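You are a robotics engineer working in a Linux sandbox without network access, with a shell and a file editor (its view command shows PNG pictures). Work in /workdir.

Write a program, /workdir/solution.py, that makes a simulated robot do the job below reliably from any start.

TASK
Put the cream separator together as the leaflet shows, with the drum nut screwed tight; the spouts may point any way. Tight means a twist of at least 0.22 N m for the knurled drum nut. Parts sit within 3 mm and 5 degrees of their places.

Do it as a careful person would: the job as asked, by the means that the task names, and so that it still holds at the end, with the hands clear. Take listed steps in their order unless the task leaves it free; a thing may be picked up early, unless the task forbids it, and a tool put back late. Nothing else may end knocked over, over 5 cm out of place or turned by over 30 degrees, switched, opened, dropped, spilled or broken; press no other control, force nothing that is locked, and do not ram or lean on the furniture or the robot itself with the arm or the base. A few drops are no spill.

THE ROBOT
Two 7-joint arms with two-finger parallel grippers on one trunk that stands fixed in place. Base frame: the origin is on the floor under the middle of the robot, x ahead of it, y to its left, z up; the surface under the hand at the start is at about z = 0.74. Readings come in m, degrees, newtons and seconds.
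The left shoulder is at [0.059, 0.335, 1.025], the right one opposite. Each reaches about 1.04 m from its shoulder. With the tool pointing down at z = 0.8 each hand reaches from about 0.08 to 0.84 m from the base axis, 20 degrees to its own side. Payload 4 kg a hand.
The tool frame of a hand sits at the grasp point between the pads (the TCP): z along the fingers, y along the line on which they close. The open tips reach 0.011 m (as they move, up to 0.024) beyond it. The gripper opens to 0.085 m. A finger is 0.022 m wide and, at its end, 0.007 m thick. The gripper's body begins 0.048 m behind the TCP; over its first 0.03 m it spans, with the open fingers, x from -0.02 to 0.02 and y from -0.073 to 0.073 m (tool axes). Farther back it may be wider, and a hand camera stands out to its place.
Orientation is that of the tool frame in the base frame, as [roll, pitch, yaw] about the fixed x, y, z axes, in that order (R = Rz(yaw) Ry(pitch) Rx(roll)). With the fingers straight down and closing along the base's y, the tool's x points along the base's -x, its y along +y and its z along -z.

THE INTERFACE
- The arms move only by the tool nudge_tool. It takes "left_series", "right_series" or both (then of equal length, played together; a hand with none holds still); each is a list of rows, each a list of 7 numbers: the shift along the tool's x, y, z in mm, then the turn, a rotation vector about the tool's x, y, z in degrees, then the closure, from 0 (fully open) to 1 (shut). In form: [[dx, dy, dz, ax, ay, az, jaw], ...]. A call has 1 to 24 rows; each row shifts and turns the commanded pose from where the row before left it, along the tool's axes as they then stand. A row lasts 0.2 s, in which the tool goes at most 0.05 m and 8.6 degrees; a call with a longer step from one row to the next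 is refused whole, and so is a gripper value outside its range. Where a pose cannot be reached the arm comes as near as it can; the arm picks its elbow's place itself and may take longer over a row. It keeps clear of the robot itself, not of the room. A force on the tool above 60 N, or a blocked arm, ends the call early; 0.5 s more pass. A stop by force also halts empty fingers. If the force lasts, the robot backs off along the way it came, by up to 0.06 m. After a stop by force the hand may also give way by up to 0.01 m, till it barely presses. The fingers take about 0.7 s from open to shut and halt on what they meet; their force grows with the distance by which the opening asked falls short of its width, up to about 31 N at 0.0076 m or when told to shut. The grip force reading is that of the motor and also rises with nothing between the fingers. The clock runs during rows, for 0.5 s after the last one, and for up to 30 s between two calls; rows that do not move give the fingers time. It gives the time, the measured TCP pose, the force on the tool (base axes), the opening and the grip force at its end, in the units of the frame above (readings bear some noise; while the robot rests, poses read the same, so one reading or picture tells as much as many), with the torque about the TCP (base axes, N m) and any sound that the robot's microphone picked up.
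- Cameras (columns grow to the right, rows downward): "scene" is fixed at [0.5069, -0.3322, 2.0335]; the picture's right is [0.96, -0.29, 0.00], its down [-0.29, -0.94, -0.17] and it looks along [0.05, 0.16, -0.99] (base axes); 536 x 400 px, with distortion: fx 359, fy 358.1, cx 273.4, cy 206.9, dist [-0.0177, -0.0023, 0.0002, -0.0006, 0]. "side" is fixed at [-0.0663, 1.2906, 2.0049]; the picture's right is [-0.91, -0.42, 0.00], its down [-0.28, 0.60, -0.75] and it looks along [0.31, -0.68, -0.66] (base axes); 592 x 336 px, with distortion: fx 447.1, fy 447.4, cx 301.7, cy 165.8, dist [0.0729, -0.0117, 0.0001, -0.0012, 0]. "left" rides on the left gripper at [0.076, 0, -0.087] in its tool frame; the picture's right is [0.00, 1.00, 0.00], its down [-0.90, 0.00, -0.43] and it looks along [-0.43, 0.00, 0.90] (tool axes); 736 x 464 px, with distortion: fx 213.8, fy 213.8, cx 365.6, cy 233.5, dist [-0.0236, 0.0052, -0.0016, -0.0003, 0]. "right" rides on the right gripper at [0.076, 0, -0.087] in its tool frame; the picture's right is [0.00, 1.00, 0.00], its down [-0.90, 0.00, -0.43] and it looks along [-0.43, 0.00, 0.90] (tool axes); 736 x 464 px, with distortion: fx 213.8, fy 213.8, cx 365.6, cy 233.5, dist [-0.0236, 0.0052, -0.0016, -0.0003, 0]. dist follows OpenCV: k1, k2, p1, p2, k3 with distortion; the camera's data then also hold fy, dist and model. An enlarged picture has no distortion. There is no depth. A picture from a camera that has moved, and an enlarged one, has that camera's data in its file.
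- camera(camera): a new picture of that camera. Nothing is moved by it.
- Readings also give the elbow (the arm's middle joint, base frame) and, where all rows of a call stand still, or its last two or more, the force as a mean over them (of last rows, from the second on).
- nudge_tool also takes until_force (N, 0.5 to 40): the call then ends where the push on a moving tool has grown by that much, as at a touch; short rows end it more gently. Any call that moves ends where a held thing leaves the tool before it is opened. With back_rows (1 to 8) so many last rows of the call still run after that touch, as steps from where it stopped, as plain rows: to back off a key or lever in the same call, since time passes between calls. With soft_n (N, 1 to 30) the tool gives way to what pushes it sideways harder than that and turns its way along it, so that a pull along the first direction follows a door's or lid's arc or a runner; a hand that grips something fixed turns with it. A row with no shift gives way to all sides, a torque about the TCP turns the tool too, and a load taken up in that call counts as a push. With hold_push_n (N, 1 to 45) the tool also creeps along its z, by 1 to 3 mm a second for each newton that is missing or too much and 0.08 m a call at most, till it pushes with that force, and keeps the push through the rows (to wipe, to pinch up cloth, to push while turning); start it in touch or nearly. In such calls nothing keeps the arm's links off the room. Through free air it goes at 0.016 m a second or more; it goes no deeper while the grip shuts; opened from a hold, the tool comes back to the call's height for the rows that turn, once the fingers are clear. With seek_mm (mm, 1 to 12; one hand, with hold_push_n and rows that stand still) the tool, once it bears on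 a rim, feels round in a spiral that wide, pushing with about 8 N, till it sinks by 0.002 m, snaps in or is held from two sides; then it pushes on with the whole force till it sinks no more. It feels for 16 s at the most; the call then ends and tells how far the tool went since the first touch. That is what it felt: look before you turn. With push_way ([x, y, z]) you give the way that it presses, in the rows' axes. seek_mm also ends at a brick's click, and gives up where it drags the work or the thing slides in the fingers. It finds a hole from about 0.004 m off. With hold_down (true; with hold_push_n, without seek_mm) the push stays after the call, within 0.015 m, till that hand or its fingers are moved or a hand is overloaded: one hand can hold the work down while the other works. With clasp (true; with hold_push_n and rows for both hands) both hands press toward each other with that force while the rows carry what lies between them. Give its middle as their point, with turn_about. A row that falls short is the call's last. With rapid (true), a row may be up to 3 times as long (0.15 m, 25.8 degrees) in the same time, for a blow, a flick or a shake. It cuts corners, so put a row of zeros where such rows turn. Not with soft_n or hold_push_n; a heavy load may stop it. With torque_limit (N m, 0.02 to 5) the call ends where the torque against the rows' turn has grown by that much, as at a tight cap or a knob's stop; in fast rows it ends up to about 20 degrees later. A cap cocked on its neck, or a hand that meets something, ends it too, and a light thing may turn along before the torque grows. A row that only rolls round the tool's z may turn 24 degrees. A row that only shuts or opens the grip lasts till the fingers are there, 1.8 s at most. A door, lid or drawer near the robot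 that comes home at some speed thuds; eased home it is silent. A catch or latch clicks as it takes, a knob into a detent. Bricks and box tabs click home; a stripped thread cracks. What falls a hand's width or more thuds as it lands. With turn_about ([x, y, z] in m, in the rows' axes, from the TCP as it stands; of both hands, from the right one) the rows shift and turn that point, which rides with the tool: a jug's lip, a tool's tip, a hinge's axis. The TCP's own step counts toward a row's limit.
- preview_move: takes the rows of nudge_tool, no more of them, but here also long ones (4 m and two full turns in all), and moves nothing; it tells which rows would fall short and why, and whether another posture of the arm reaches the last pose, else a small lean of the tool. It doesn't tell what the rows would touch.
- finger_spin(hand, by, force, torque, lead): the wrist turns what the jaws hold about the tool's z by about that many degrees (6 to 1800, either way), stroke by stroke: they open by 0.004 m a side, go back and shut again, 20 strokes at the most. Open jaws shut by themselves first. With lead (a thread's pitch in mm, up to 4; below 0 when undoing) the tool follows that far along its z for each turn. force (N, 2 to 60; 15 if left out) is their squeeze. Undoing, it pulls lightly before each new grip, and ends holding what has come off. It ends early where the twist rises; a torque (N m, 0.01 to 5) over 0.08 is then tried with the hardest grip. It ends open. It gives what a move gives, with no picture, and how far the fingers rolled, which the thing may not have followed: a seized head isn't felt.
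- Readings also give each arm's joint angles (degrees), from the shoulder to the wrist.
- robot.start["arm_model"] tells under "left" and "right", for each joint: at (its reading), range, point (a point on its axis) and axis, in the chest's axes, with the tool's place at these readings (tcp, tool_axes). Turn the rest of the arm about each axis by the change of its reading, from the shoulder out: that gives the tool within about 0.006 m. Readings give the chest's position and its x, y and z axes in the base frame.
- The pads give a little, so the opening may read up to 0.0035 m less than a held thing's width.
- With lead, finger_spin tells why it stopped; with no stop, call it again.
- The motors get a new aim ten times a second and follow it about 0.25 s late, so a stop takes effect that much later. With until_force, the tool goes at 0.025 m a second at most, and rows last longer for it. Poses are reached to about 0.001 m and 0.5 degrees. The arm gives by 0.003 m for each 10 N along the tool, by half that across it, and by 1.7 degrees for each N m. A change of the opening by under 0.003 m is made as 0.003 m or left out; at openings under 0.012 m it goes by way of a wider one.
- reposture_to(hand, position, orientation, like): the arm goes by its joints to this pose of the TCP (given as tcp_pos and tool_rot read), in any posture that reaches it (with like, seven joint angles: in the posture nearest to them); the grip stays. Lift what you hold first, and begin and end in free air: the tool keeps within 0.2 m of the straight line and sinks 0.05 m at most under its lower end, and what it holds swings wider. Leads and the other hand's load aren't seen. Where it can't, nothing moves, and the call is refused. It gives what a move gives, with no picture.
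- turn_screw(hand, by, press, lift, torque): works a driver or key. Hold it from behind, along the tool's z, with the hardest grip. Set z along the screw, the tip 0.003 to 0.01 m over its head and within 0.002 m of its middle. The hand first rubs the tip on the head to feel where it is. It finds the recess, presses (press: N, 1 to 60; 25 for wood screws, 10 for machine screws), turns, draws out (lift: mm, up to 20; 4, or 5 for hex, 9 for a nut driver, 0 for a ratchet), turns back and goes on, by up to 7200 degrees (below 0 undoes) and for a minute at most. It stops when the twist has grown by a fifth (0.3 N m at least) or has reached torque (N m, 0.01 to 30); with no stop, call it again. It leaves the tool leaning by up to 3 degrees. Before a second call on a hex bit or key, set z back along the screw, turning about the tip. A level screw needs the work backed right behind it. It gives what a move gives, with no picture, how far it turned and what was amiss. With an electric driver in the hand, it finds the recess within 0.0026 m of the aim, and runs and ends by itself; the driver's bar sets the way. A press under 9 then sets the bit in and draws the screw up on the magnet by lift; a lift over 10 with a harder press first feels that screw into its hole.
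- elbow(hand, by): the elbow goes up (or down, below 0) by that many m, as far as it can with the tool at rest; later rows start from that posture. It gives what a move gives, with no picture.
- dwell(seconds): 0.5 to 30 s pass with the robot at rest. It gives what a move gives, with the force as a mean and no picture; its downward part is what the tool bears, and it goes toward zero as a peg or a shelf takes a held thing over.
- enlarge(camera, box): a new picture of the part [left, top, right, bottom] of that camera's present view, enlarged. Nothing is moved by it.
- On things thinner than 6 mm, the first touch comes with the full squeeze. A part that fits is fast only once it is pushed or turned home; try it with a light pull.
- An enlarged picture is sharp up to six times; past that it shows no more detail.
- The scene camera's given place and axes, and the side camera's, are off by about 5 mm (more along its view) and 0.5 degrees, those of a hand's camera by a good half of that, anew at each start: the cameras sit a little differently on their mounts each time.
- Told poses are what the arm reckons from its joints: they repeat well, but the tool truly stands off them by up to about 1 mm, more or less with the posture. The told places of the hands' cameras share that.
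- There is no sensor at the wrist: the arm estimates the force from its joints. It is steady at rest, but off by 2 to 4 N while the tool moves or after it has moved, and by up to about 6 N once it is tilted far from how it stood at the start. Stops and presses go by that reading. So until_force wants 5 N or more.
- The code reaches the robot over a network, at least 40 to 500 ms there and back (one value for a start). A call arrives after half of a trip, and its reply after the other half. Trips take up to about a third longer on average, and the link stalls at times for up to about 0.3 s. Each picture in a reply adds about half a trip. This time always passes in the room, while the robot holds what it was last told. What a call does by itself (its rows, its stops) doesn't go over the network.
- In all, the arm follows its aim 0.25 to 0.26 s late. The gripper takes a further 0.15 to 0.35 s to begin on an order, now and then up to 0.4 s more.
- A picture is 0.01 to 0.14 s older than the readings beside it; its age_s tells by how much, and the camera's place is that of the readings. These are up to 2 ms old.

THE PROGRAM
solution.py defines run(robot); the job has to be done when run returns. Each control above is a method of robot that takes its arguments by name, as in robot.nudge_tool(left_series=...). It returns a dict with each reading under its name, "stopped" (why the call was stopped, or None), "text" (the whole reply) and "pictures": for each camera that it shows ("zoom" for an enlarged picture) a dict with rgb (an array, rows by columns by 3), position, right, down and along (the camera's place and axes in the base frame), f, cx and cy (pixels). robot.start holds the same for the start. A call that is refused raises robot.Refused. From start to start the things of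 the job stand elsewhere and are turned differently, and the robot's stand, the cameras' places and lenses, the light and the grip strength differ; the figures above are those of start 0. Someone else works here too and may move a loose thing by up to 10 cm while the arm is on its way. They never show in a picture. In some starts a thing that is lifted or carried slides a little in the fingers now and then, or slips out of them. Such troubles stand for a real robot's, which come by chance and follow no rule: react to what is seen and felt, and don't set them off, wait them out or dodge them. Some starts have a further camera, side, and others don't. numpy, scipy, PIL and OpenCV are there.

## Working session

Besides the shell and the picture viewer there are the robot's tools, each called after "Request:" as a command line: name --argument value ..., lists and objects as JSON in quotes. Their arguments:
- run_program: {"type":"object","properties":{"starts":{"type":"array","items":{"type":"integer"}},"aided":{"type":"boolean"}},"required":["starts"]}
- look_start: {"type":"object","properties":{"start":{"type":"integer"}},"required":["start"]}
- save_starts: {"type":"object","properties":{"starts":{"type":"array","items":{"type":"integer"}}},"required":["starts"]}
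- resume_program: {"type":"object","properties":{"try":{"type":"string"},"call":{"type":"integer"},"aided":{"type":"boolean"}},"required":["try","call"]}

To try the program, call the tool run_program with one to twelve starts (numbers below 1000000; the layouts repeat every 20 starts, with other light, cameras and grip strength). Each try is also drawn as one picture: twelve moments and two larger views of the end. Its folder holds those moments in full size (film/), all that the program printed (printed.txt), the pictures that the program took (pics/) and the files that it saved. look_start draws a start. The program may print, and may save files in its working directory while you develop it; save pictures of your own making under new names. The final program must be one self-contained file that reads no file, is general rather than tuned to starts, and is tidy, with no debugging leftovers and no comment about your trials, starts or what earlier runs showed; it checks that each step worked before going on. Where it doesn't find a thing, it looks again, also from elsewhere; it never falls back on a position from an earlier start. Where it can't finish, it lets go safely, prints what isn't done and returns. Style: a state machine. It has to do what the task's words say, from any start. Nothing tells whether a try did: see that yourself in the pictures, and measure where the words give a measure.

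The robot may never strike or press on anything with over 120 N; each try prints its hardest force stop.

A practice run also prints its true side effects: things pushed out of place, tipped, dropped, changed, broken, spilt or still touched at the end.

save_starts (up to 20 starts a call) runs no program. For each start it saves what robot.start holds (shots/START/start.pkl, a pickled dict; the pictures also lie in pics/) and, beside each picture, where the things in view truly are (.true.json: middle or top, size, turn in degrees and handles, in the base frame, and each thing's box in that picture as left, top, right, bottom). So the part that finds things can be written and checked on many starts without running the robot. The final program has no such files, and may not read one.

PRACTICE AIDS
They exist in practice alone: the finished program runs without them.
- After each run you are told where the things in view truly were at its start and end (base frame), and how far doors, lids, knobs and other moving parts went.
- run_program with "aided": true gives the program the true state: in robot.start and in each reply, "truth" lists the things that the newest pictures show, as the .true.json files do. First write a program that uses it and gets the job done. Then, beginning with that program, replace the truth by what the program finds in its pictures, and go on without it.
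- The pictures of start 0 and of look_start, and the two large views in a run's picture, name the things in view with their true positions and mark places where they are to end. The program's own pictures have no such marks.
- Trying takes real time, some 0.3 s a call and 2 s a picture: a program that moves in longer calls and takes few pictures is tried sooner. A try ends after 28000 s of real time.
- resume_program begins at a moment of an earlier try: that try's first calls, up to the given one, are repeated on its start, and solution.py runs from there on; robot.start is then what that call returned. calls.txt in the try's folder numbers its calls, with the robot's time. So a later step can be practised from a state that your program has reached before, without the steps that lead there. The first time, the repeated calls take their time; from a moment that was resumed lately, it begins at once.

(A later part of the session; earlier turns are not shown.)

```bash
cd /workdir; sed -n 1,420p src/50_job*
```

```text
# ---------------------------------------------------------------- the job

# Camera place, heading and lean of each view of the table.
SURVEY = {
    "left": [(0.5, 0.25, 1.21, 0, 0), (0.62, 0.2, 1.21, 0, 25), (0.5, 0.22, 1.08, -70, 5),
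             (0.46, 0.28, 1.08, 60, 5)],
    "right": [(0.5, -0.52, 1.21, 0, 0), (0.62, -0.52, 1.21, 0, 25), (0.62, -0.15, 1.21, 0, 25),
              (0.5, -0.15, 1.21, 0, 0), (0.52, -0.2, 1.12, 75, 5), (0.52, -0.3, 1.12, -60, 5)],
}
PITCH = 2 * MM
TIGHT, TWIST_NOISE = 0.25, 0.1  # N m
MIDDLE = np.array([0.5, -0.1, TABLE])
PATIENCE = 14


class State(Enum):
    SURVEY = auto()
    CHOOSE = auto()
    TAKE = auto()
    LIFT = auto()
    CARRY = auto()
    FIT = auto()
    SCREW = auto()
    CHECK = auto()
    RECOVER = auto()
    SEARCH = auto()
    SET_DOWN = auto()
    HAND_OVER = auto()
    LAY = auto()
    FINISH = auto()
    END = auto()


def camera_pose(x, y, z, heading, lean):
    axes = attitude(heading, lean)
    return np.array([x, y, z]) - axes @ CAMERA_PLACE, axes


def surroundings(things, margin=0.008):
    """Points round the visible edges of things, for a picture that takes them all in."""
    points = np.vstack([thing.to_base(thing.shape.probe) for thing in things])
    return np.vstack([points + offset for offset in margin * level(np.arange(0.0, 360.0, 90.0))])


class Job:
    """The state machine: each state is a method that returns the next state."""

    def __init__(self, robot):
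        self.robot, self.readings = robot, dict(robot.start)
        self.arms = [Arm(robot, self.readings, side) for side in HANDS]
        self.stack, self.loose, self.fixed = [], [], []
        self.walls = FIELD[1, 0], FIELD[0, 1]
        self.part = self.move = None
        self.tried, self.dismissed = [], []
        self.lost_at, self.stack_lost = MIDDLE, False
        self.setbacks, self.trouble = 0, "too many tries"

    def run(self, state=State.SURVEY):
        while state is not State.END:
            try:
                state = getattr(self, state.name.lower())()
            except (Trouble, self.robot.Refused) as trouble:
                self.setbacks, self.trouble, state = self.setbacks + 1, str(trouble), State.RECOVER
            if self.setbacks > PATIENCE and state is not State.END:
                state = State.FINISH

    # ---- what is known of the table

    def things(self, without=()):
        return [t for t in (*self.stack, *self.loose, *self.fixed) if t not in without]

    def terrain(self, without=(), hand=None):
        return Terrain(self.things(without), self.walls, hand)

    def other(self, arm):
        return self.arms[arm is self.arms[0]]

    def near(self, thing, without=()):
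        """The things that may hide a part of this one."""
        return [t for t in self.things([thing, *without]) if apart(t, thing) < 0.22 and len(t.shape.circles)]

    def seat(self, shape=None):
        """Where the foot of a part, or of the next, belongs: on the axis of the part that guides it."""
        shape, height = STEPS[ORDER.index(shape) if shape else len(self.stack)]
        guide = self.stack[-1]
        if shape in CONES:
            guide = self.stack[ORDER.index(DISTRIBUTOR)]
        elif shape in (HOOD, NUT):
            guide = self.stack[ORDER.index(DRUM_BASE)]
        elif shape is SKIM_SPOUT:
            guide = self.stack[0]
        elif shape is BOWL:
            guide = self.stack[ORDER.index(CHAMBER)]
        place = np.array([*guide.place[:2], TABLE + height * MM])
        if shape in (CREAM_SPOUT, CHAMBER, BOWL):
            # The play of these joints is used to keep their offsets from adding up.
            back = (self.stack[0].place - place) * [1, 1, 0]
            place += unit(back) * min(np.linalg.norm(back), 0.8 * MM)
        return place

    def stack_top(self):
        return max(thing.place[2] + thing.shape.height for thing in self.stack)

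    def shift_stack(self, shift):
        for thing in self.stack:
            thing.place[:2] += shift[:2]

    def missing(self):
        """The shapes of which not all are known."""
        known = [thing.shape for thing in self.things()] + [arm.load.shape for arm in self.arms if arm.load]
        return [shape for shape in dict.fromkeys(ORDER) if known.count(shape) < ORDER.count(shape)]

    def rim(self):
        """The highest wide part of the separator."""
        return max(self.stack, key=lambda thing: (thing.shape.radius > 0.06, thing.place[2]))

    def forget(self, thing):
        self.lost_at = thing.middle
        self.loose = [other for other in self.loose if other is not thing]

    # ---- moving

    def rest_pose(self, arm):
        return np.array([0.33, 0.5 * arm.outward, 1.13]), attitude(30 * arm.outward, 0)

    def follow_route(self, arm, place, axes, step=0.045):
        """Takes the tool over a pose by a clear way; it ends as low as is clear of everything."""
        other = self.other(arm)
        terrain = self.terrain(hand=posed(other.body(other.load), other.place, other.axes))
        way = (arm, terrain, (arm.place, arm.axes), (place, axes), arm.load)
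        waypoints = route(*way) or route(*way, margin=6)
        if waypoints is None:
            raise Trouble(f"the {arm.side} arm has no clear way")
        stopped = arm.move(*waypoints, step=step)
        if not stopped and abs(arm.swivel()) > 35:
            arm.call("elbow", hand=arm.side, by=0.2)
        if not stopped and not arm.is_at(*waypoints[-1], 0.004, 2):
            stopped = arm.move(waypoints[-1], step=step)
        if stopped or not arm.is_at(*waypoints[-1], 0.006, 3):
            raise Trouble(f"the {arm.side} arm did not get where it was sent: {stopped or 'it fell short'}")

    def parked(self, arm):
        return arm.is_at(*self.rest_pose(arm), 0.05, 30)

    def park(self, arm):
        if not self.parked(arm):
            self.follow_route(arm, *self.rest_pose(arm))
        if arm.flipped:
            arm.repose(*self.rest_pose(arm))

    def travel(self, arm, place, axes, step=0.045):
        """Follows a route, after the other hand has made room."""
        self.park(self.other(arm))
        if arm.flipped:
            self.park(arm)
        self.follow_route(arm, place, axes, step)

    def feel_down(self, arm, place, axes, force=8.0, slow=0.012, way=UP):
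        """Lines the tool up over a pose and lowers it there; tells whether a touch ended that."""
        height = (arm.place[2] - place[2]) / way[2]
        lined = (place + max(height - 0.002, 0) * way, axes)
        close = (place + np.clip(height - 0.002, 0, slow) * way, axes)
        poses = [*line((arm.place, arm.axes), lined, 0.003, 1.0), *line(lined, close, 0.02),
                 *line(close, (place, axes), 0.002)]
        return arm.play(arm.rows(poses), until_force=force) is not None

    def rise(self, arm, height, step=0.02):
        way = UP if arm.load or not self.move else self.move.grip.way(arm.axes)
        stopped = arm.move((arm.place + height * way, arm.axes), step=step)
        if stopped:
            raise Trouble(f"the {arm.side} hand was stopped as it rose: {stopped}")

    # ---- states

    def survey(self):
        """Looks the table over, finds all things, and learns how the hand cameras sit."""
        left, right = self.arms
        right.repose(*self.rest_pose(right))
        left.repose(*camera_pose(*SURVEY["left"][0]))
        plans = []
        for arm in self.arms:
            for pose in SURVEY[arm.side]:
                self.travel(arm, *camera_pose(*pose))
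                plans.append(Plan(arm.look()))
            arm.wood = wood_tint([plan for plan in plans if plan.view.arm is arm])
        shapes = [shape for shape in dict.fromkeys([*ORDER, STAND]) if shape is not TAP]
        groups = sort_out([seen for plan in plans for shape in shapes for seen in sight_round_things(
            plan, shape, [PEG_SHELF if shape in CONES else 0.0])])
        for arm in self.arms:
            calibrate(arm, groups)
        groups += sort_out([seen for plan in plans for seen in sight_taps(plan.view)])
        for group in groups:
            self.enter(group)
        self.fixed += drying_board([thing for thing in self.loose if thing.shape in CONES])
        leaflet = next(filter(None, (sight_leaflet(plan.view) for plan in plans[1:])), None)
        if leaflet:
            self.fixed.append(leaflet)
        cloud = np.vstack([thing.to_base(thing.shape.probe) for thing in self.things()])
        self.walls = (cloud[:, 0].max() + 0.02, cloud[:, 1].min() - 0.05)
        return State.SEARCH if self.missing() else State.CHOOSE

    def enter(self, group):
        """Notes the thing of a group of sightings."""
        seen, shape = group[0], group[0].thing.shape
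        thing = seen.thing
        if shape is not TAP:
            start = Thing(shape, [*thing.place[:2], seen.height])
            thing = Sighting(seen.view, [start], [], spread(4, 4)).thing
        if shape in (SKIM_SPOUT, CREAM_SPOUT):
            thing = max((with_nozzle_found(s.view, s.thing) for s in group), key=lambda pair: pair[1])[0]
            thing.place = np.array([*thing.place[:2], seen.height])
        {MOTOR: self.stack, STAND: self.fixed}.get(shape, self.loose).append(thing)

    def choose(self):
        """Picks the next part, and the hand and the grip for it."""
        if len(self.stack) == len(STEPS):
            return State.FINISH
        if not self.stack:
            return State.SEARCH
        shape = ORDER[len(self.stack)]
        if shape is BOWL and TAP not in self.missing() and self.setbacks < 4:
            # A tap that the seated bowl would put out of reach is moved beforehand.
            self.part = next(thing for thing in self.loose if thing.shape is TAP)
            self.move = self.best_move(self.part)
            if self.move and self.move.spot:
                return State.TAKE
        parts = [thing for thing in self.loose if thing.shape is shape]
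        if not parts:
            return State.SEARCH
        for part in sorted(parts, key=lambda part: (bool(self.peg_at(part)), apart(part, self.stack[0]))):
            self.part, self.move = part, self.best_move(part) or self.best_rescue(part)
            if self.move:
                return State.TAKE
        self.forget(self.part)
        self.dismissed.append(self.part)
        raise Trouble(f"no hand can bring the {shape.name} to its place")

    def peg_at(self, thing):
        return next((peg for peg in self.fixed if peg.shape is PEG and apart(peg, thing) < 0.012), None)

    def terrain_round(self, part):
        """The terrain for taking a part, in which only its nozzle is in the way."""
        nozzle = [Thing(NOZZLES[part.shape], part.place, part.axes)] if part.shape in NOZZLES else []
        return Terrain([*self.things([part]), *nozzle], self.walls)

    def preferred(self, moves, part):
        """Moves in the order of their costs, to which a change of hands and a grip that has failed add."""
        moves = cheapest(moves)
        for move in moves:
            axes = holding(part, move.load)[1]
            move.cost += 0.4 * self.parked(move.arm) + 1.5 * sum(
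                arm is move.arm and np.linalg.norm(turn_vector(axes.T @ failed)) < 12 for arm, failed in self.tried)
        return cheapest(moves)

    def best_move(self, part):
        """The least awkward move of a part to its seat for which the arm also finds its way."""
        now = self.terrain_round(part)
        if part.shape is TAP:
            others = [thing for thing in self.things([part]) if thing.shape is not BOWL]
            then, goal = Terrain([*others, Thing(BOWL, self.seat(BOWL))], self.walls), self.seat(TAP)
            moves = list(tap_moves(self.arms, part, goal, (now, then)))
        else:
            then, goal = self.terrain([part]), self.seat()
            moves = [move for arm in self.arms
                     for move in seating_moves(arm, part, goal, (now, then), self.stack_top(), self.loose)]
        for move in self.preferred(moves, part)[:8]:
            load, (place, axes) = move.load, holding(part, move.load)
            end = holding(move.spot, load) if move.spot else (goal - move.put @ load.place, move.put)
            if route(move.arm, now if move.spot else then, (place + 0.012 * UP, axes), end, load):
                return move
        return None

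    def stands(self, part):
        """Where a part can be left upright and then be taken in the usual way."""
        shape, terrain, spots = part.shape, self.terrain([part]), []
        for place in sorted(free_places(shape, terrain), key=lambda place: np.linalg.norm(place - MIDDLE)):
            spot = Thing(shape, place)
            if len(spots) < 8 and all(apart(spot, other) > 0.07 for _, other in spots):
                moves = cheapest(move for arm in self.arms for move in seating_moves(
                    arm, spot, self.seat(shape), (terrain, terrain), self.stack_top()))
                if moves or shape is DISC:
                    spots.append((moves[0].cost if moves else 2 * HANDOVER, spot))
        if shape is DISC:
            # A disc can be gripped by its rim only on a peg.
            taken = [self.peg_at(thing) for thing in self.loose if thing is not part]
            spots += [(0.0, Thing(DISC, peg.place + PEG_SHELF * UP))
                      for peg in self.fixed if peg.shape is PEG and peg not in taken]
        return Stands(spots, terrain)

    def best_ending(self, arm, grip, load, start, stands):
        """The best move that leaves a load standing, or passes it to the other hand for that."""
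        moves, taker = [stands.move(arm, grip, load)], self.other(arm)
        if moves[0].cost > HANDOVER:
            moves += handovers(arm, taker, grip, load, stands)
        for move in cheapest(moves)[:8]:
            end = holding(move.spot, load)
            if move.onward:
                place, axes = holding(move.spot, move.onward.load)
                terrain = self.terrain([self.part], posed(arm.body(load), *end))
                if not route(taker, terrain, self.rest_pose(taker), (place - RETREAT * axes[:, 2], axes), None):
                    continue
            if route(arm, stands.terrain, start, end, load):
                return move
        return None

    def best_rescue(self, part):
        """The best way to pick up a part that has to be stood upright before it can be seated."""
        if part.shape is TAP:
            return None
        terrain, stands = self.terrain_round(part), self.stands(part)
        moves = self.preferred((move for arm in self.arms for move in pick_ups(arm, part, terrain)), part)[:30]
        for move in moves:
            move.cost += min(stands.move(move.arm, move.grip, move.load).cost, HANDOVER)
        for move in cheapest(moves)[:10]:
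            place, axes = holding(part, move.load)
            if self.best_ending(move.arm, move.grip, move.load, (place + 0.012 * UP, axes), stands):
                return move
        return None

    def see_part(self, arm, doubt):
        """Measures the part where it rests, to within `doubt` mm."""
        part, view = self.part, arm.look(surroundings([self.part]))
        seen = sight_resting(view, part, self.near(part), doubt)
        seen.thing.place[2] = part.place[2]
        if part.shape is not TAP and seen.support < (0.85 if part.tilt > 0.1 else 0.6):
            askew = Sighting(view, [part], self.near(part), doubt * spread(0.8, 0.8, 0.8, 2, 2), part.middle, part.axes)
            seen = askew if askew.support > seen.support + 0.15 * (part.tilt <= 0.1) else seen
        if seen.support < 0.55 or seen.count * seen.support < 14:
            self.forget(part)
            if part.tilt > 4:
                self.dismissed.append(part)
            raise Trouble(f"the {part.shape.name} is not where it was")
        thing, axis = right_way_round(view, seen.thing), part.axes[:, 2]
        part.place, part.axes = thing.place, thing.axes
        if part.shape is not TAP and part.axes[:, 2] @ axis < np.cos(np.radians(9)):
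            raise Trouble(f"the {part.shape.name} lies otherwise than it seemed to")

    def take(self):
        """Goes to the part, measures it on the way down, and grips it."""
        arm, part, load, grip = self.move.arm, self.part, self.move.load, self.move.grip
        arm.opening = grip.opening
        place, axes = holding(part, load)
        self.travel(arm, place + 0.03 * UP, axes)
        self.see_part(arm, 4)
        self.tried.append((arm, axes))
        for height in (0.0,) if self.move.put is not None else (0.015, 0.0):
            place, axes = holding(part, load)
            way = grip.way(axes)
            if self.feel_down(arm, place + height * way, axes, slow=0.015 if grip.SLANT else 0.0, way=way):
                raise Trouble(f"the fingers met something on their way to the {part.shape.name}")
            self.see_part(arm, 2)
        place, axes = holding(part, load)
        if abs((place - arm.place) @ axes[:, 1]) > 0.7 * MM or not arm.is_at(place, axes, 1.5 * MM, 2):
            arm.move((place, axes))
        load = part.seen_from(arm.place, arm.axes)
        arm.grip(grip.closed)
        if not grip.fits(arm.width):
            raise Trouble(f"the grip on the {part.shape.name} reads {arm.width:.4f} m")
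        arm.load = grip.settled(load)
        self.loose.remove(part)
        return State.LIFT

    def lift(self):
        """Lifts the part off what it rests on, and sends it on its way."""
        move, arm, shape = self.move, self.move.arm, self.part.shape
        threaded = apart(arm.held, self.stack[0]) < 0.01
        if shape is NUT and threaded and arm.held.tilt < 4 and self.gap(arm) < 0.009:
            return State.SCREW
        self.rise(arm, max(0.012, threaded * (GRIPS[shape].entry + 0.012 - self.gap(arm))), step=0.004)
        if not move.grip.fits(arm.width):
            raise Trouble(f"the {shape.name} did not come up with the hand")
        if arm.held.lowest < TABLE + 0.05:
            self.draw_out(arm)
        if move.put is not None:
            return State.CARRY
        return State.LAY if shape is TAP else State.SET_DOWN

    def draw_out(self, arm):
        """Takes a load the shortest way from under a nozzle or the bowl, if it is there."""
        shifts = (np.arange(0, 0.08, 0.01)[:, None, None] * level(HEADINGS[::6])).reshape(-1, 3)
        terrain = self.terrain()
        over = terrain.lack(arm.held.to_base(arm.load.shape.probe) + shifts[:, None], 6, 0) > 0.045
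        free = ~over & (terrain.lack(posed(arm.body(arm.load), arm.place + shifts, arm.axes), 2, 0) < 0)
        if over[0] and free.any():
            arm.move((arm.place + shifts[free.argmax()], arm.axes), step=0.005, until_force=8.0)

    def seated_pose(self, arm, axes):
        """The tool's pose, turned about as `axes`, at which the load stands upright on its seat."""
        axes = swing(axes @ arm.load.axes[:, 2], UP) @ axes
        return self.seat() - axes @ arm.load.place, axes

    def carry(self):
        """Brings the part over the separator."""
        arm = self.move.arm
        place, axes = self.seated_pose(arm, self.move.put)
        if self.part.shape is BOWL:
            # Over its seat the bowl hides the separator, so that is measured from beside it.
            aside = np.array([*self.seat()[:2], place[2]])
            if arm.ease(aside + 0.03 * UP, axes) > 0:
                self.travel(arm, aside, axes, step=0.03)
                self.measure(arm, 1.5)
                self.see_stack(arm, arm.look(self.rim_points()), 0.8)
                place, axes = self.seated_pose(arm, self.move.put)
        self.travel(arm, place, axes, step=0.03)
        return State.FIT

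    def set_down(self):
        """Measures how a part hangs in the fingers, and decides how it is stood upright."""
        arm = self.move.arm
        self.rise(arm, 0.02, step=0.01)
        self.check_load(arm, arm.look(surroundings([arm.held], 0.01)), 1.5)
        move = self.best_ending(arm, self.move.grip, arm.load, (arm.place, arm.axes), self.stands(self.part))
        if not move:
            self.put_away(arm)
            raise Trouble(f"the {self.part.shape.name} cannot be stood upright from this grip")
        self.move = move
        return State.HAND_OVER if move.onward else State.LAY

    def hand_over(self):
        """Holds the part out, and lets the other hand take it."""
```

```bash
cd /workdir; sed -n 421,800p src/50_job*
```

```text
        giver, onward = self.move.arm, self.move.onward
        taker, name = onward.arm, self.part.shape.name
        self.travel(giver, *holding(self.move.spot, giver.load), step=0.03)
        part, taker.opening = giver.held, onward.grip.opening
        fingers = Thing(Shape("fingers", boxes=np.vstack(hand_boxes(giver.width)[:2]) / MM), giver.place, giver.axes)
        place, axes = holding(part, onward.load)
        self.follow_route(taker, place - RETREAT * axes[:, 2], axes)
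        try:
            for back, doubt in ((0.03, 4), (0.0, 2), (0.0, 1)):
                seen = Sighting(taker.look(surroundings([part], 0.012)), [part], [fingers],
                                doubt * spread(1, 1, 1, 1, 1), part.middle, part.axes)
                if seen.support < 0.5 or not self.move.grip.fits(giver.width):
                    raise Trouble(f"the {name} is not seen in the {giver.side} hand")
                part = seen.thing
                place, axes = holding(part, onward.load)
                if taker.move((place - back * axes[:, 2], axes), step=0.01, until_force=8.0):
                    raise Trouble(f"the {taker.side} hand met something on its way to the {name}")
            taker.grip(onward.grip.closed)
            if not onward.grip.fits(taker.width):
                raise Trouble(f"the {taker.side} hand's grip on the {name} reads {taker.width:.4f} m")
            giver.load, taker.load = None, part.seen_from(taker.place, taker.axes)
            giver.opening, self.move = self.move.grip.opening, onward
        finally:
            free = giver if taker.load else taker
            free.grip(giver.opening if taker.load else onward.grip.opening)
            free.move((free.place - RETREAT * free.axes[:, 2], free.axes), step=0.01)
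        return State.SET_DOWN

    def lay(self):
        """Lays the part down on its spot."""
        arm, grip, spot = self.move.arm, self.move.grip, self.move.spot
        peg, (place, axes) = self.peg_at(spot), holding(spot, arm.load)
        self.travel(arm, place + 0.07 * bool(peg) * UP, axes, step=0.03)
        view = arm.look(surroundings([arm.held, spot]))
        self.check_load(arm, view, 1)
        if peg:
            seen = sight_resting(view, peg, [arm.held], 1.5)
            if seen.support > 0.55:
                spot.place[:2] = seen.thing.place[:2]
        place, axes = holding(spot, arm.load)
        self.feel_down(arm, place + (self.least_rise(arm, place, axes) - 1.5 * MM) * UP, axes)
        arm.let_go(grip.opening)
        self.loose.append(spot)
        self.setbacks, self.tried = self.setbacks + 1, []
        self.rise(arm, 0.035)
        return State.CHOOSE

    def put_away(self, arm):
        """Lowers a load as it hangs onto the nearest bare part of the table, and lets it go."""
        held, terrain = arm.held, self.terrain()
        shifts = [(place - held.middle) * [1, 1, 0] - (held.lowest - TABLE) * UP
                  for place in free_places(held.shape, terrain)]
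        shifts = [shift for shift in shifts if arm.ease(arm.place + shift, arm.axes) > 0]
        place = arm.place + min(shifts, key=np.linalg.norm, default=(TABLE - held.lowest) * UP)
        with suppress(Trouble):
            self.travel(arm, place, arm.axes, step=0.03)
        self.feel_down(arm, np.array([*arm.place[:2], place[2] - MM]), arm.axes)
        self.lost_at = arm.held.middle
        arm.let_go(self.move.grip.opening)
        self.rise(arm, 0.035)

    def least_rise(self, arm, place, axes):
        """How far over a pose the load has to be let go, for the hand to stay clear."""
        grip = self.move.grip
        rise = burden(arm, self.terrain(), place[None], axes[None], (grip.width + 4 * MM, grip.loose), 0)[1][0]
        return min(rise, grip.drop)

    def see_load(self, arm, view, doubt):
        """Measures the load in the fingers; tells whether it is there."""
        pads = arm.place + (tip_reach(arm.width) - 0.008) * arm.axes[:, 2]
        tries = []
        for wider in (1, 2, 4):
            tries.append(Sighting(view, [arm.held], self.stack, wider * doubt * spread(2, 1 / wider, 2, 2, 3, 2),
                                  pads, arm.axes))
            if tries[-1].support > 0.75:
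                break
        seen = max(tries, key=merit)
        if seen.support < 0.55 or not self.move.grip.fits(arm.width):
            return False
        arm.load = seen.thing.seen_from(arm.place, arm.axes)
        return True

    def check_load(self, arm, view, doubt):
        if not self.see_load(arm, view, doubt):
            raise Trouble(f"the {arm.load.shape.name} is not seen in the fingers")

    def rim_points(self):
        """Points round the top of the separator, for a picture that takes it in."""
        rim = self.rim()
        if rim.shape is BOWL:
            return rim.to_base(ring(0.03, 0.02, 12)[0])
        return rim.to_base(ring(rim.shape.circles[0, 0] + 0.005, rim.shape.height, 24)[0])

    def see_stack(self, arm, view, doubt):
        """Measures the separator, if enough of it shows beside the load."""
        stack = Sighting(view, self.stack, [arm.held], doubt * spread(2.5, 2.5, 0.5))
        if stack.shown > 25:
            if stack.support < 0.5:
                self.lost_at, self.stack_lost = self.rim().middle, True
                raise Trouble("the separator is not where it was")
            self.shift_stack(stack.thing.place - self.stack[0].place)

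    def measure(self, arm, doubt):
        """Measures the load in the fingers and the separator under it, in one picture."""
        view = arm.look(np.vstack([surroundings([arm.held], 0.005), self.rim_points()]))
        self.check_load(arm, view, doubt)
        if arm.load.shape is not BOWL:
            self.see_stack(arm, view, doubt)

    def gap(self, arm):
        """How far the load is over its seat."""
        return arm.held.place[2] - self.seat()[2]

    def fit(self):
        """Lines the part up, lowers it onto its seat by touch, and lets it go."""
        arm, grip, shape = self.move.arm, self.move.grip, self.part.shape
        self.measure(arm, 1.5)
        place, axes = self.seated_pose(arm, arm.axes)
        entry = place + (grip.entry + 0.004) * UP
        entry[2] = min(entry[2], arm.place[2] - 0.003)
        if self.feel_down(arm, entry, axes, slow=0.0):
            raise Trouble(f"the {shape.name} met something over its seat")
        self.measure(arm, 0.7)
        place, axes = self.seated_pose(arm, arm.axes)
        rise = self.least_rise(arm, place, axes)
        self.lower(arm, place + (rise if grip.drop else -0.005) * UP, axes, rise)
        if shape is NUT:
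            return State.SCREW
        if self.gap(arm) > rise + 1.5 * MM:
            self.work_in(arm, rise)
        self.part = Thing(shape, self.seat(), arm.held.axes)
        arm.let_go(grip.loose)
        return State.CHECK

    def lower(self, arm, place, axes, rise):
        """Lowers the load; friction on its way down the spindle is pushed through."""
        for force in (8.0, 11.0, 14.0):
            self.feel_down(arm, place, axes, force, 0.0 if self.move.grip.drop else 0.016)
            if not rise + 0.014 < self.gap(arm) < self.move.grip.entry - 0.006:
                return

    def work_in(self, arm, rise):
        """Turns a part that rests too high to and fro under a light push, till it sinks."""
        self.measure(arm, 0.7)
        if self.gap(arm) < rise + 1.5 * MM:
            return
        if self.gap(arm) > rise + 0.011:
            raise Trouble(f"the {self.part.shape.name} does not go onto its seat")
        start, steps = arm.place[2], max(self.move.grip.sweep // 7, 1)
        push = min(self.gap(arm) - rise, 0.005)
        arm.move((arm.place - 0.005 * UP, arm.axes), step=0.002)
        for angle in [7.5] * steps + [-7.5] * 2 * steps + [7.5] * steps:
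            if start - arm.place[2] > 0.75 * push:
                break
            rotation, centre = turn(angle * UP), self.seat()
            end = centre + rotation @ (arm.place - centre), rotation @ arm.axes
            arm.play(arm.rows(line((arm.place, arm.axes), end, angle=2.6)))
        arm.move((arm.place + 0.004 * UP, arm.axes), step=0.002)
        self.feel_down(arm, arm.place - (self.gap(arm) + 0.008) * UP, arm.axes, 10.0, 0.02)
        self.measure(arm, 0.7)
        if self.gap(arm) > rise + 2 * MM:
            raise Trouble(f"the {self.part.shape.name} sticks {self.gap(arm) / MM:.0f} mm over its seat")

    def screw(self):
        """Runs the nut down stroke by stroke, and tightens it."""
        arm, grip = self.move.arm, self.move.grip
        load, nut, self.lost_at = arm.load, arm.held, self.seat()
        upright, nut.axes = self.seated_pose(arm, arm.axes)[1], np.eye(3)
        arm.load, seat = None, self.seat()[2]

        def poses(angles, heights):
            axes = turn(angles[:, None] * UP) @ upright
            feet = self.seat() + np.maximum(heights - seat, 0)[..., None] * UP
            return feet - axes @ load.place, axes

        def turn_to(end, pitch=0.0, push=0.0, **options):
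            start = wrap(tool_heading(arm.axes) - tool_heading(upright))
            angles = np.linspace(start, end, int(abs(end - start) / 7.8) + 2)[1:]
            heights = nut.place[2] - push + pitch * (angles - start) / 360
            stopped = arm.play(arm.rows(zip(*poses(angles, heights))), **options)
            nut.place[2] += pitch * (wrap(tool_heading(arm.axes) - tool_heading(upright)) - start) / 360
            nut.place[2] = max(nut.place[2], seat)
            return stopped

        angles = np.arange(-90.0, 91.0, 5.0)
        barred = angles[np.isinf(burden(arm, self.terrain(), *poses(angles, np.array(seat)),
                                        (grip.loose,) * 2, 0.02, 0.002)[0])]
        last = min(barred[barred < 0].max(initial=-95) + 10, -30)
        first = last + max((barred[barred > 0].min(initial=95) - 10 - last) // 30 * 30, 60)
        stopped, idle = turn_to(last, PITCH, MM, torque_limit=0.3), [0.0]
        for _ in range(int(3600 / (first - last))):
            arm.grip(grip.loose)
            seen = Sighting(arm.look(surroundings([nut], 0.012)), [nut], self.stack, spread(1, 1, 1.5))
            if seen.support < 0.5 or apart(seen.thing, self.stack[ORDER.index(DRUM_BASE)]) > 0.003:
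                raise Trouble("the drum nut is not on the spindle")
            stalled = seen.thing.place[2] - nut.place[2] > 0.25 * MM or nut.place[2] <= seat
            nut.place = seen.thing.place
            turn_to(first)
            idle.append(arm.read("torque")[2])
            arm.grip(grip.closed)
            if not grip.fits(arm.width):
                raise Trouble(f"the grip on the drum nut reads {arm.width:.4f} m")
            if (stopped or stalled) and nut.place[2] < seat + 1.2 * MM and self.tighten(arm, np.mean(idle)):
                self.part = Thing(NUT, self.seat())
                arm.grip(grip.loose)
                return State.CHECK
            stopped = turn_to(last, PITCH, MM * (nut.place[2] > seat + 0.01), torque_limit=0.3)
        self.loose.append(nut)
        raise Trouble("the drum nut does not come tight")

    def tighten(self, arm, idle):
        """Turns the nut on in small steps; tells whether it has taken a twist that makes it tight."""
        centre, twists, widths = self.seat(), [], []
        turns = turn(np.arange(-2.0, -44.0, -2.0)[:, None] * UP)
        for row in arm.rows(zip(centre + turns @ (arm.place - centre), turns @ arm.axes)):
            arm.play([row])
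            twists.insert(0, arm.read("torque")[2] - idle)
            widths.append(arm.width)
            counts = np.arange(1, len(twists) + 1)
            if (np.cumsum(twists) / counts - 2.5 * TWIST_NOISE / np.sqrt(counts) > TIGHT)[1:].any():
                return True
        # Pads that were prised apart by the knurl have given all the twist that they can.
        prised = (widths - np.minimum.accumulate(widths)).max() > MM
        return prised and np.convolve(twists, np.ones(3) / 3, "valid").max() > TIGHT + TWIST_NOISE / 2

    def check(self):
        """Lifts the hand clear and looks whether the part sits as it should."""
        arm, part = self.move.arm, self.part
        self.rise(arm, 0.035)
        view = arm.look(surroundings([part], 0.04))
        below = Sighting(view, self.stack, [part], spread(1.5, 1.5, 0.5))
        if below.support > 0.5 and below.count > 25:
            self.shift_stack(below.thing.place - self.stack[0].place)
        part.place = self.seat()
        seen = Sighting(view, [part], self.stack, spread(1.5, 1.5, 3, 2, 2), part.middle)
        error = seen.thing.middle - part.middle
        if seen.support < 0.5 or error[2] < -2.5 * MM:
            self.lost_at = part.middle
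            raise Trouble(f"the {part.shape.name} is not seen on its seat")
        if np.linalg.norm(error) > 2.8 * MM or seen.thing.tilt > 4:
            self.loose.append(seen.thing)
            raise Trouble(f"the {part.shape.name} does not sit as it should")
        part.place[:2] = seen.thing.to_base(part.shape.height * UP)[:2]
        part.axes = swing(part.axes[:, 2], UP) @ part.axes
        self.stack.append(part)
        self.setbacks, self.tried, self.dismissed = 0, [], []
        return State.CHOOSE

    def look_at(self, target, side, distance, points=None):
        """A view of a place, by the free hand that gets it best from about that side."""
        options, terrain = [], self.terrain()
        for arm, lean in product([arm for arm in self.arms if not arm.load], (0, 15, 30, 45)):
            axes = attitude(HEADINGS, lean)
            places = target - np.clip(1.2 - target[2], 0.18, distance) * axes[..., 2] - axes @ CAMERA_PLACE
            cost = burden(arm, terrain, places, axes, (arm.opening,) * 2, 0.02, 0.12)[0] / 4
            cost += lean / 30 + abs(wrap(HEADINGS - side)) / 90 + self.parked(arm) / 2
            options.append((cost.min(), arm, (places[cost.argmin()], axes[cost.argmin()])))
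        for cost, arm, pose in sorted(options, key=lambda option: option[0]):
            if np.isfinite(cost) and route(arm, terrain, (arm.place, arm.axes), pose, None):
                self.travel(arm, *pose)
                return arm.look(points)
        return None

    def review(self, view):
        """Brings what is known up to date with a wide view."""
        eye = view.camera()[0]
        for thing in list(self.loose):
            seen = Sighting(view, [thing], self.near(thing), spread(3, 3, 1))
            if seen.shown > 0.55 * len(thing.shape.edges(thing.to_own(eye))[0]) and seen.support < 0.45:
                self.forget(thing)
        if self.stack_lost and eye[2] > self.stack_top() + 0.06:
            rim = self.rim()
            for place in Plan(view, rim.place[2]).round_things(rim.shape, 0.0, 3):
                moved = [Thing(t.shape, t.place + place - rim.place, t.axes) for t in self.stack]
                seen = Sighting(view, [moved.pop(self.stack.index(rim))], moved, spread(3, 3, 1))
                if self.stack_lost and seen.support > 0.68 and seen.count > 60:
                    self.shift_stack(seen.thing.place - rim.place)
                    self.stack_lost = False
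        for shape in self.missing():
            if shape is TAP:
                for group in sort_out(sight_taps(view, self.stack))[:1]:
                    self.enter(group)
            else:
                for group in sort_out(sight_anyhow(view, shape, self.things(), self.terrain()), 1)[:2]:
                    if shape in self.missing() and group[0].support > 0.57:
                        self.examine(view, group[0].thing)

    def examine(self, first, guess):
        """Looks closely, from another side, at what a first view seemed to show, and notes it."""
        side = tool_heading(first.told_axes.T @ CAMERA_AXES)
        view = self.look_at(guess.middle, side - np.copysign(70, wrap(side)), 0.19 + guess.shape.radius,
                            surroundings([guess], 0.045))
        best = (0.0, None)
        for seen in sight_anyhow(view, guess.shape, self.things(), self.terrain())[:8] if view else ():
            thing = seen.thing
            again = Sighting(first, [thing], self.near(thing), spread(1.5, 1.5, 1.5))
            if seen.support + again.support > 1.25 and again.weakest > 0.4 and all(
                    np.linalg.norm(thing.place - other.place) > 0.01 for other in self.dismissed):
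                best = max(best, (merit(seen) + merit(again), thing), key=lambda pair: pair[0])
        if best[1]:
            thing = right_way_round(view, best[1])
            if thing.shape in NOZZLES:
                thing = max((with_nozzle_found(v, thing) for v in (first, view)), key=lambda pair: pair[1])[0]
            (self.stack if thing.shape is MOTOR else self.loose).append(thing)

    def search(self):
        """Looks for what is missing: round the place where it was lost, then all over the table."""
        far = 0.31 + max((shape.radius for shape in self.missing()), default=MOTOR.radius)
        lookouts = [(np.array([x, y, TABLE]), far) for x in (0.3, 0.52, 0.74) for y in np.arange(-0.58, 0.4, 0.22)]
        lookouts += [(motor.to_base(MOTOR.height * UP), far - 0.12) for motor in self.stack[:1] * 3]
        lookouts.sort(key=lambda lookout: np.linalg.norm((lookout[0] - self.lost_at)[:2]))
        for number, (target, distance) in enumerate([(self.lost_at, far)] * 2 + lookouts):
            view = self.look_at(target, (0, 70, -70)[(number + self.setbacks // 2) % 3], distance)
            if view:
                self.review(view)
            if not (self.missing() or self.stack_lost):
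                break
        else:
            self.setbacks, self.dismissed = self.setbacks + 2, []
        if self.stack_lost or not self.stack:
            raise Trouble("the separator is not to be found")
        if any(arm.load for arm in self.arms):
            return State.LIFT
        if ORDER[len(self.stack)] not in [thing.shape for thing in self.loose]:
            raise Trouble(f"the {ORDER[len(self.stack)].name} is not to be found")
        return State.CHOOSE

    def recover(self):
        """Gets the hand clear after a trouble, and decides where the job is taken up again."""
        if self.move:
            arm, shape = self.move.arm, self.part.shape
            if arm.load and not self.see_load(arm, arm.look(surroundings([arm.held], 0.02)), 1.5):
                held, arm.load = arm.held, None
                self.lost_at = np.array([*held.place[:2], TABLE])
                if apart(held, self.stack[0]) < 0.03 and shape is ORDER[len(self.stack)]:
                    # It may well have fallen onto its seat.
                    self.part = Thing(shape, self.seat(), held.axes if shape in NOZZLES else None)
                    arm.grip(self.move.grip.loose)
                    return State.CHECK
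            if not arm.load:
                arm.grip(max(arm.opening, self.move.grip.loose))
            elif self.setbacks % 4 == 3 and shape is not TAP:
                # This grip keeps failing, so the part is set down and taken anew.
                self.move.put = None
            with suppress(Trouble):
                self.rise(arm, 0.03, step=0.01)
        if self.stack_lost or self.missing() and not any(arm.load for arm in self.arms):
            return State.SEARCH
        return State.LIFT if any(arm.load for arm in self.arms) else State.CHOOSE

    def finish(self):
        """Lets go of what is still held, takes the hands away, and tells what is not done."""
        for arm in self.arms:
            with suppress(Trouble, self.robot.Refused):
                if arm.load:
                    self.put_away(arm)
        for arm in self.arms:
            with suppress(Trouble, self.robot.Refused):
                self.park(arm)
        if len(self.stack) < len(STEPS):
            names = dict.fromkeys(shape.name for shape in ORDER[len(self.stack):])
            print(f"Not put together: {', '.join(names)}. Last trouble: {self.trouble}.")
        return State.END


def run(robot):
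    Job(robot).run()
```

```bash
cd /workdir; cat dev/t43.py; echo ------; cat dev/t44.py; echo -----; cat dev/tr.sh; echo -----; cat dev/x_truth.py; echo ----; cat dev/hooks.py; echo; cat dev/t21.py; cat dev/show2.py
```

```text
exec(open('/workdir/dev/show.py').read())
for run in sorted(sum([glob.glob('/workdir/runs/%s_*'%a) for a in sys.argv[1:]],[])):
    out=[]
    for v in LOG[run]['views']:
        for s in v['seen']:
            if len(s['before'])==19 and s['state'] in('FIT','CHECK'):
                r=unit((v['told'][0]-s['before'][-1][1])*[1,1,0]); t=np.cross(UP,r); e=(s['after'][0][1]-s['before'][0][1])*1e3
                out.append('#%d %s %.2f r%+.1f t%+.1f'%(v['call'],s['state'][0],s['support'],e@r,e@t))
    print(run[-12:],' | '.join(out))
------
exec(open('/workdir/dev/show.py').read())
def bowl(c): return Shape("bowl",BOWL.outline/MM,c,paint=BOWL.paint)
rows=[]
for run in sorted(sum([glob.glob('/workdir/runs/%s_*'%a) for a in sys.argv[1:]],[])):
    V=[(v,s) for v in LOG[run]['views'] for s in v['seen'] if len(s['before'])==19 and s['state']=='FIT']
    if not V: continue
    v,s=V[0]; L,view=get(run,v['call']); b=unpack(s['before'][-1]); tap=[unpack(p) for p in s['others']]
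    r=unit((v['told'][0]-b.place)*[1,1,0]); t=np.cross(UP,r); out=[]
    for c in ([(100,102),(96,102),(7.5,25)],[(100,102),(96,102)],[(7.5,25),(12,25)]):
        for z in (0.5,4):
            S=Sighting(view,[Thing(bowl(c),b.place)],tap,spread(3,3,z)); e=(S.thing.place-b.place)*1e3
            out+=[S.support,e@r,e@t,e[2]]
    rows.append(out); print(run[-12:],' | '.join('%.2f %+.1f %+.1f %+.1f'%tuple(out[k:k+4]) for k in range(0,24,4)))
print(np.mean(rows,0).reshape(-1,4).round(2)); print(np.std(rows,0).reshape(-1,4).round(2))
-----
#!/bin/bash
# tr.sh RUN : true offsets after each check
awk '/TRUTH/{t=$0} /TROUBLE/{print} /before release/{b=$0; sub(/.*before release:/,"",b)} /== CHOOSE|== FINISH/{sub(/.*TRUTH/,"",t); print $4,$5,t,"|",b; b=""}' /workdir/runs/$1/out.txt | sed 's/  */ /g; s/\[ /[/g' | cut -c1-240 | head -${2:-14}
-----
_T={}
_WIDE={"separator motor base":0,"white skim spout":30.5,"yellow cream spout":23,"float chamber":0,"orange float":0,"milk hopper":0,"black tap key":0}
def _truth(out):
    tr=out.get("truth") or []
    if isinstance(tr,dict): tr=tr.get("things",list(tr.values()))
    for t in tr:
        if t.get("name") in _WIDE:
            p=np.array(t["centre"])*1e3; a=np.radians(t["yaw"]-90)
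            _T[t["name"]]=p-_WIDE[t["name"]]*np.array([np.cos(a),np.sin(a),0])
    m=_T.get("separator motor base")
    if m is not None and len(_J["job"].stack)>=14:
        j=_J["job"]; s=" ".join("%s(%+.1f %+.1f %.0f)"%(k.split()[1],*(p-m)[:2],p[2]) for k,p in _T.items() if np.linalg.norm((p-m)[:2])<12 and "motor" not in k)
        note("   TRUTH",s,"| motor est-true",j.stack[0].place[:2]*1e3-m[:2])
_ga=_Spy.__getattr__
def _ga2(s,n):
    g=_ga(s,n)
    def h(**k):
        out=g(**k)
        if n=="enlarge":
            try: _truth(out)
            except Exception: note(traceback.format_exc(), str(out.get("truth"))[:600])
        return out
    return h
_Spy.__getattr__=_ga2
_lg=Arm.let_go
def _lg2(self,opening):
    j=_J["job"]
    if len(j.stack)>=14:
        h=self.held; note("   before release: held-seat",(h.place-j.seat())*1e3,"tilt %.1f"%h.tilt,"hand dir",unit((self.place-h.place)[:2])); self.look()
    _lg(self,opening)
    if len(j.stack)>=14: note("   after release"); self.look()
Arm.let_go=_lg2
----


# ======== development hooks ========
import pickle, time, traceback, base64
np.set_printoptions(precision=2, suppress=True, linewidth=200)
_F = open("out.txt", "w"); _J = {}; _LOG = []; _N = [0]
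def note(*a):
    j = _J.get("job")
    print("%6.1f #%d" % (j.readings["t"] if j else 0, _J.get("calls", 0)), *a, file=_F); _F.flush()
_print = print
class _Spy:
    def __init__(s, r): s.r = r; s.start = r.start; s.Refused = r.Refused
    def __getattr__(s, n):
        f = getattr(s.r, n)
        def g(**k):
            try: out = f(**k)
            except s.r.Refused as e:
                note("   REFUSED", n, e); raise
            _J["calls"] = _J.get("calls", 0) + 1
            if n not in ("enlarge", "camera", "dwell"):
                h = k.get("hand") or ("left" if "left_series" in k else "right")
                rows = k.get(h + "_series", [])
                snd = [l for l in out["text"].split("\n") if "sound" in l.lower() or "heard" in l.lower()]
                print("%6.1f #%d     . %s %s n=%d %s p=%s f=%s tq=%s w=%.1f j=%s %s %s" % (out["t"], _J["calls"], n, h[0], len(rows), {a: b for a, b in k.items() if "series" not in a and a not in ("hand", "position", "orientation")} or "",
                      np.array(out[h + "_tcp_pos"]) * 1000, np.array(out[h + "_wrist_force"]), np.array(out[h + "_torque"]), out[h + "_grip_width"] * 1000,
                      np.round(out[h + "_joint angles"]).astype(int), out["stopped"] or "", snd or ""), file=_F)
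                if n in ("finger_spin",): print(out["text"][-500:], file=_F)
            return out
        return g
def _pack(t): return (t.shape.name, t.place.copy(), t.axes.copy())
_SH = {s.name: s for s in [*ORDER, STAND, PEG, LEAFLET]}
_SH["rack"] = PEG
def _unpack(p): return Thing(_SH[p[0]], p[1], p[2])
_look = Arm.look
def _look2(self, points=None):
    v = _look(self, points); _N[0] += 1; v.number = _J["calls"]; _J["view"] = v; v.drawn = None
    _LOG.append(dict(call=v.number, side=self.side, told=(v.told_place, v.told_axes, v.focal, v.centre), mount=self.mount.copy(), tool=(self.place, self.axes, self.width), seen=[]))
    v.log = _LOG[-1]
    return v
Arm.look = _look2
_init = Sighting.__init__
def _init2(self, view, things, others, doubt, pivot=None, frame=np.eye(3)):
    _init(self, view, things, others, doubt, pivot, frame)
    if _J.get("state") in ("SURVEY", "SEARCH") or "fingers" in [t.shape.name for t in things] or _J.get("quiet"): return
    view.log["seen"].append(dict(state=_J.get("state"), before=[_pack(t) for t in things], after=[_pack(t) for t in self.things], others=[_pack(t) for t in others if t.shape.name in _SH], support=self.support, doubt=doubt, pivot=pivot, frame=frame))
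    note("   see", things[-1].shape.name, len(things), "sup %.2f n %d" % (self.support, self.count), self.total * [1e3, 1e3, 1e3, 1, 1, 1])
Sighting.__init__ = _init2
def _snap(j):
    return dict(stack=[_pack(t) for t in j.stack], loose=[_pack(t) for t in j.loose], fixed=[_pack(t) for t in j.fixed], walls=j.walls, calls=_J.get("calls", 0),
                arms=[(a.mount, a.wood, a.opening, a.load and _pack(a.load)) for a in j.arms], part=j.part and _pack(j.part), part_index=j.loose.index(j.part) if j.part in j.loose else None,
                move=j.move and (j.arms.index(j.move.arm), _pack(j.move.load), j.move.put, j.move.spot and _pack(j.move.spot), j.move.grip.__dict__, j.move.onward and (_pack(j.move.onward.load), j.move.onward.grip.__dict__)), lost=(j.lost_at, j.stack_lost, j.setbacks),
                start={k: j.robot.start[k] for k in ("arm_model", "chest position")}, lens=[{k: a.lens[k] for k in ("f", "cx", "cy")} for a in j.arms])
_SNAPS = []
def _wrap(name):
    f = getattr(Job, name.lower())
    def g(self):
        _J["state"] = name; _SNAPS.append((name, _snap(self)))
        extra = ""
        if name == "TAKE":
            m = self.move; m.take = holding(self.part, m.load)[1]
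            extra = "%s at %s tilt %.0f %s cost %.2f lean %.0f take %.0f w%.0f h%.0f " % (self.part.shape.name, self.part.place * 1000, self.part.tilt, m.arm.side, m.cost, np.degrees(np.arcsin(m.take[2, 0])), wrap(tool_heading(m.take)), m.grip.width * 1e3, m.grip.height * 1e3) + ("put %.0f" % wrap(tool_heading(m.put)) if m.put is not None else "RESCUE") + (" spot %s" % (m.spot.place * 1000) if m.spot else "")
        if name in ("LAY", "HAND_OVER"):
            m = self.move; extra = "%s cost %.1f spot %s tool z %s" % (m.arm.side, m.cost, m.spot.place * 1000, holding(m.spot, m.load)[1][:, 2])
        note("==", name, len(self.stack), extra)
        if name == "RECOVER":
            note("TROUBLE", self.setbacks, self.trouble); _J.setdefault("troubles", []).append("#%d %s" % (_J["calls"], self.trouble.replace("arm did not get where it was sent: stopped in", "")[:70]))
        if STOP and STOP(self, name): return State.END
        t = time.process_time(); out = f(self)
        if name in ("SURVEY", "SEARCH"):
            note("missing", [s.name for s in self.missing()], "cpu %.1f" % (time.process_time() - t))
            note("; ".join("%s %s%s" % (t.shape.name, np.round(t.place * 1000).astype(int), " t%.0f" % t.tilt if t.tilt > 0.1 else "") for t in (self.things() if name == "SURVEY" else self.loose[-1:]) if t.shape is not PEG))
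        elif time.process_time() - t > 4: note("cpu %.0f" % (time.process_time() - t))
        return out
    setattr(Job, name.lower(), g)
STOP = None; RESUME = None
#EXTRA
for _s in State:
    if _s is not State.END: _wrap(_s.name)
def run(robot):
    state = State.SURVEY
    if RESUME:
        name, d = pickle.loads(base64.b64decode(RESUME)); state = State[name]; _J["calls"] = d["calls"]
        start = dict(robot.start); start.update(d["start"])
        if "left_tcp_pos" not in start: start.update(robot.dwell(seconds=0.5)); _J["calls"] += 1
        start["pictures"] = {h: dict(l, rgb=np.zeros((464, 736, 3), np.uint8)) for h, l in zip(HANDS, d["lens"])}
        spy = _Spy(robot); spy.start = start; j = Job(spy)
        j.stack, j.loose, j.fixed = ([_unpack(p) for p in d[k]] for k in ("stack", "loose", "fixed")); j.walls = d["walls"]
        for a, (m, w, o, l) in zip(j.arms, d["arms"]): a.mount, a.wood, a.opening, a.load = m, w, o, l and _unpack(l)
        j.part = j.loose[d["part_index"]] if d["part_index"] is not None else d["part"] and _unpack(d["part"])
        if d["move"] and len(d["move"]) > 4:
            m = d["move"]; g = Grip(1, 1, 1, 1); g.__dict__.update(m[4])
            j.move = Move(0, j.arms[m[0]], g if m[2] is None else GRIPS[_SH[m[1][0]]], _unpack(m[1]), m[2], m[3] and _unpack(m[3]))
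            if len(m) > 5 and m[5]:
                g = Grip(1, 1, 1, 1); g.__dict__.update(m[5][1]); j.move.onward = Move(0, j.arms[1 - m[0]], g, _unpack(m[5][0]))
        if "lost" in d: j.lost_at, j.stack_lost, j.setbacks = d["lost"]
        elif name == "SEARCH": j.lost_at = np.array([*j.move.arm.place[:2], TABLE])
        pegs = [t for t in j.fixed if t.shape is PEG]; j.fixed = [t for t in j.fixed if t not in pegs] + drying_board(pegs)
    else:
        j = Job(_Spy(robot))
    _J["job"] = j
    try: j.run(state)
    except Exception: note(traceback.format_exc()); _print("CRASH")
    pickle.dump(dict(views=_LOG, snaps=_SNAPS), open("log.pkl", "wb"))
    _print("stack", len(j.stack), _J.get("troubles", ""))

"""t21.py RUN:call:shape ... : general detection on recorded views"""
exec(open('/workdir/dev/show.py').read())
ims=[]; sc=float(os.environ.get('SC',0.55)); cols=int(os.environ.get('COLS',4))
for a in sys.argv[1:]:
    run,c,name=a.split(':'); run=glob.glob('/workdir/runs/'+run.replace('_','_start'))[0]; L,v=get(run,int(c)); shape=globals()[name]
    d=[s for n,s in LOG[run]['snaps'] if s['calls']<=max(int(c),40)][-1]; v.arm.wood=d['arms'][HANDS.index(L['side'])][1]
    others=[unpack(p) for k in ('stack','loose','fixed') for p in d[k] if k!='loose' or (p[0]!=shape.name or (shape is DISC and p[1][2]>0.76))]
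    t=time.time(); S=sight_anyhow(v,shape,others,Terrain(others,d['walls'])); t=time.time()-t
    print(a,'%.1fs'%t,len(S),' | '.join('%s low %.0f tilt %.0f %.2f/%d'%(np.round(s.thing.middle[:2]*1e3).astype(int),(s.thing.lowest-TABLE)*1e3,s.thing.tilt,s.support,s.count) for s in S[:4]))
    im=paint(v,[])
    for s,col in list(zip(S[:1],[(0,255,0)]))[::-1]: paint(v,[s.thing],[],im,col)
    im=cv2.resize(im,(int(736*sc),int(464*sc)),interpolation=cv2.INTER_AREA); cv2.putText(im,a,(5,20),0,0.5,(0,0,255),1); ims.append(im)
while len(ims)>cols and len(ims)%cols: ims.append(ims[0]*0)
cv2.imwrite('/workdir/dev/o.png',np.vstack([np.hstack(ims[i:i+cols]) for i in range(0,len(ims),cols)]))
"""show2.py RUN:call[r] ... : pictures of several runs, scaled"""
exec(open('/workdir/dev/show.py').read())
ims=[]; sc=float(os.environ.get('SC',0.75)); cols=int(os.environ.get('COLS',3))
for a in sys.argv[1:]:
    run,c=a.split(':'); run=glob.glob('/workdir/runs/'+run.replace('_','_start'))[0]; raw=c.endswith('r'); L,v=get(run,int(c.rstrip('r'))); im=paint(v,[])
    if not raw:
        for k,s in enumerate(L['seen']): paint(v,[unpack(p) for p in s['after']],[unpack(p) for p in s['others']],im,[(0,255,0),(0,0,255),(255,0,255),(0,255,255)][k%4])
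    im=cv2.resize(im,(int(736*sc),int(464*sc)),interpolation=cv2.INTER_AREA); cv2.putText(im,a,(5,20),0,0.6,(0,0,255),2); ims.append(im)
while len(ims)>cols and len(ims)%cols: ims.append(ims[0]*0)
cv2.imwrite('/workdir/dev/o.png',np.vstack([np.hstack(ims[i:i+cols]) for i in range(0,len(ims),cols)]))
```

```bash
cd /workdir; bash dev/tr.sh 046_start123 | tail -30; ls runs/046_start123; ls runs/046_start123/pics | tail -20; cat shots/0/*scene*.true.json 2>/dev/null | head -c 1500; ls shots | head -30
```

```text
CHOOSE 14 | 
CHOOSE 15 skim(+0.7 -1.1 862) | motor est-true [-0.36 -1.18] | held-seat [0.43 -0.36 -0.79] tilt 0.3 hand dir [-0.03 1. ]
CHOOSE 16 skim(+0.7 -1.1 862) cream(-0.8 -0.6 888) | motor est-true [-0.09 -0.93] | held-seat [-0.23 0.34 -0.24] tilt 0.2 hand dir [0.14 0.99]
CHOOSE 17 skim(+0.7 -1.1 862) cream(-0.8 -0.6 888) chamber(+0.0 -1.0 932) | motor est-true [-0.11 -0.99] | held-seat [-0.34 -0.42 -0.54] tilt 0.3 hand dir [0.1 0.99]
CHOOSE 18 skim(+0.7 -1.1 862) cream(-0.8 -0.6 888) chamber(+0.0 -1.0 932) float(+0.0 -1.0 944) | motor est-true [-1.52 0.11] | held-seat [0.63 -0.1 1.75] tilt 0.0 hand dir [-0.96 -0.27]
CHOOSE 18 skim(+0.7 -1.1 862) cream(-0.8 -0.6 888) chamber(+0.0 -1.0 932) float(+0.0 -1.0 944) | motor est-true [-1.28 -0.05] | held-seat [104.81 -135.8 -205.18] tilt 92.9 hand dir [-0.26 -0.97]
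CHOOSE 19 skim(+0.7 -1.1 862) cream(-0.8 -0.6 888) chamber(+0.0 -1.0 932) float(+0.0 -1.0 944) hopper(+0.0 -1.0 1010) | motor est-true [-1.29 -0.02] | held-seat [0.51 0.51 0.35] tilt 0.2 hand dir [-0.38 0.93]
CHOOSE 20 skim(+0.7 -1.1 862) cream(-0.8 -0.6 888) chamber(+0.0 -2.0 932) float(+0.0 -2.0 944) hopper(+0.0 -3.0 1010) tap(+0.0 -3.0 1028) | motor est-true [-1.26 -2.71] | held-seat [0.15 0.12 -1.58] tilt 0.1 hand dir [-0.09 -1. ]
FINISH 20 skim(+0.7 -1.1 862) cream(-0.8 -0.6 888) chamber(+0.0 -2.0 932) float(+0.0 -2.0 944) hopper(+0.0 -3.0 1010) tap(+0.0 -3.0 1028) | motor est-true [-1.26 -2.71] | 
calls.txt
film
film.png
log.pkl
out.txt
pics
printed.txt
solution.py
497_zoom.json
497_zoom.png
499_zoom.json
499_zoom.png
501_zoom.json
501_zoom.png
504_zoom.json
504_zoom.png
506_zoom.json
506_zoom.png
513_zoom.json
513_zoom.png
515_zoom.json
515_zoom.png
517_zoom.json
517_zoom.png
519_zoom.json
519_zoom.png
521_zoom.json
521_zoom.png
0
1
10
11
12
13
14
15
16
17
18
19
2
3
4
5
6
7
8
9
```

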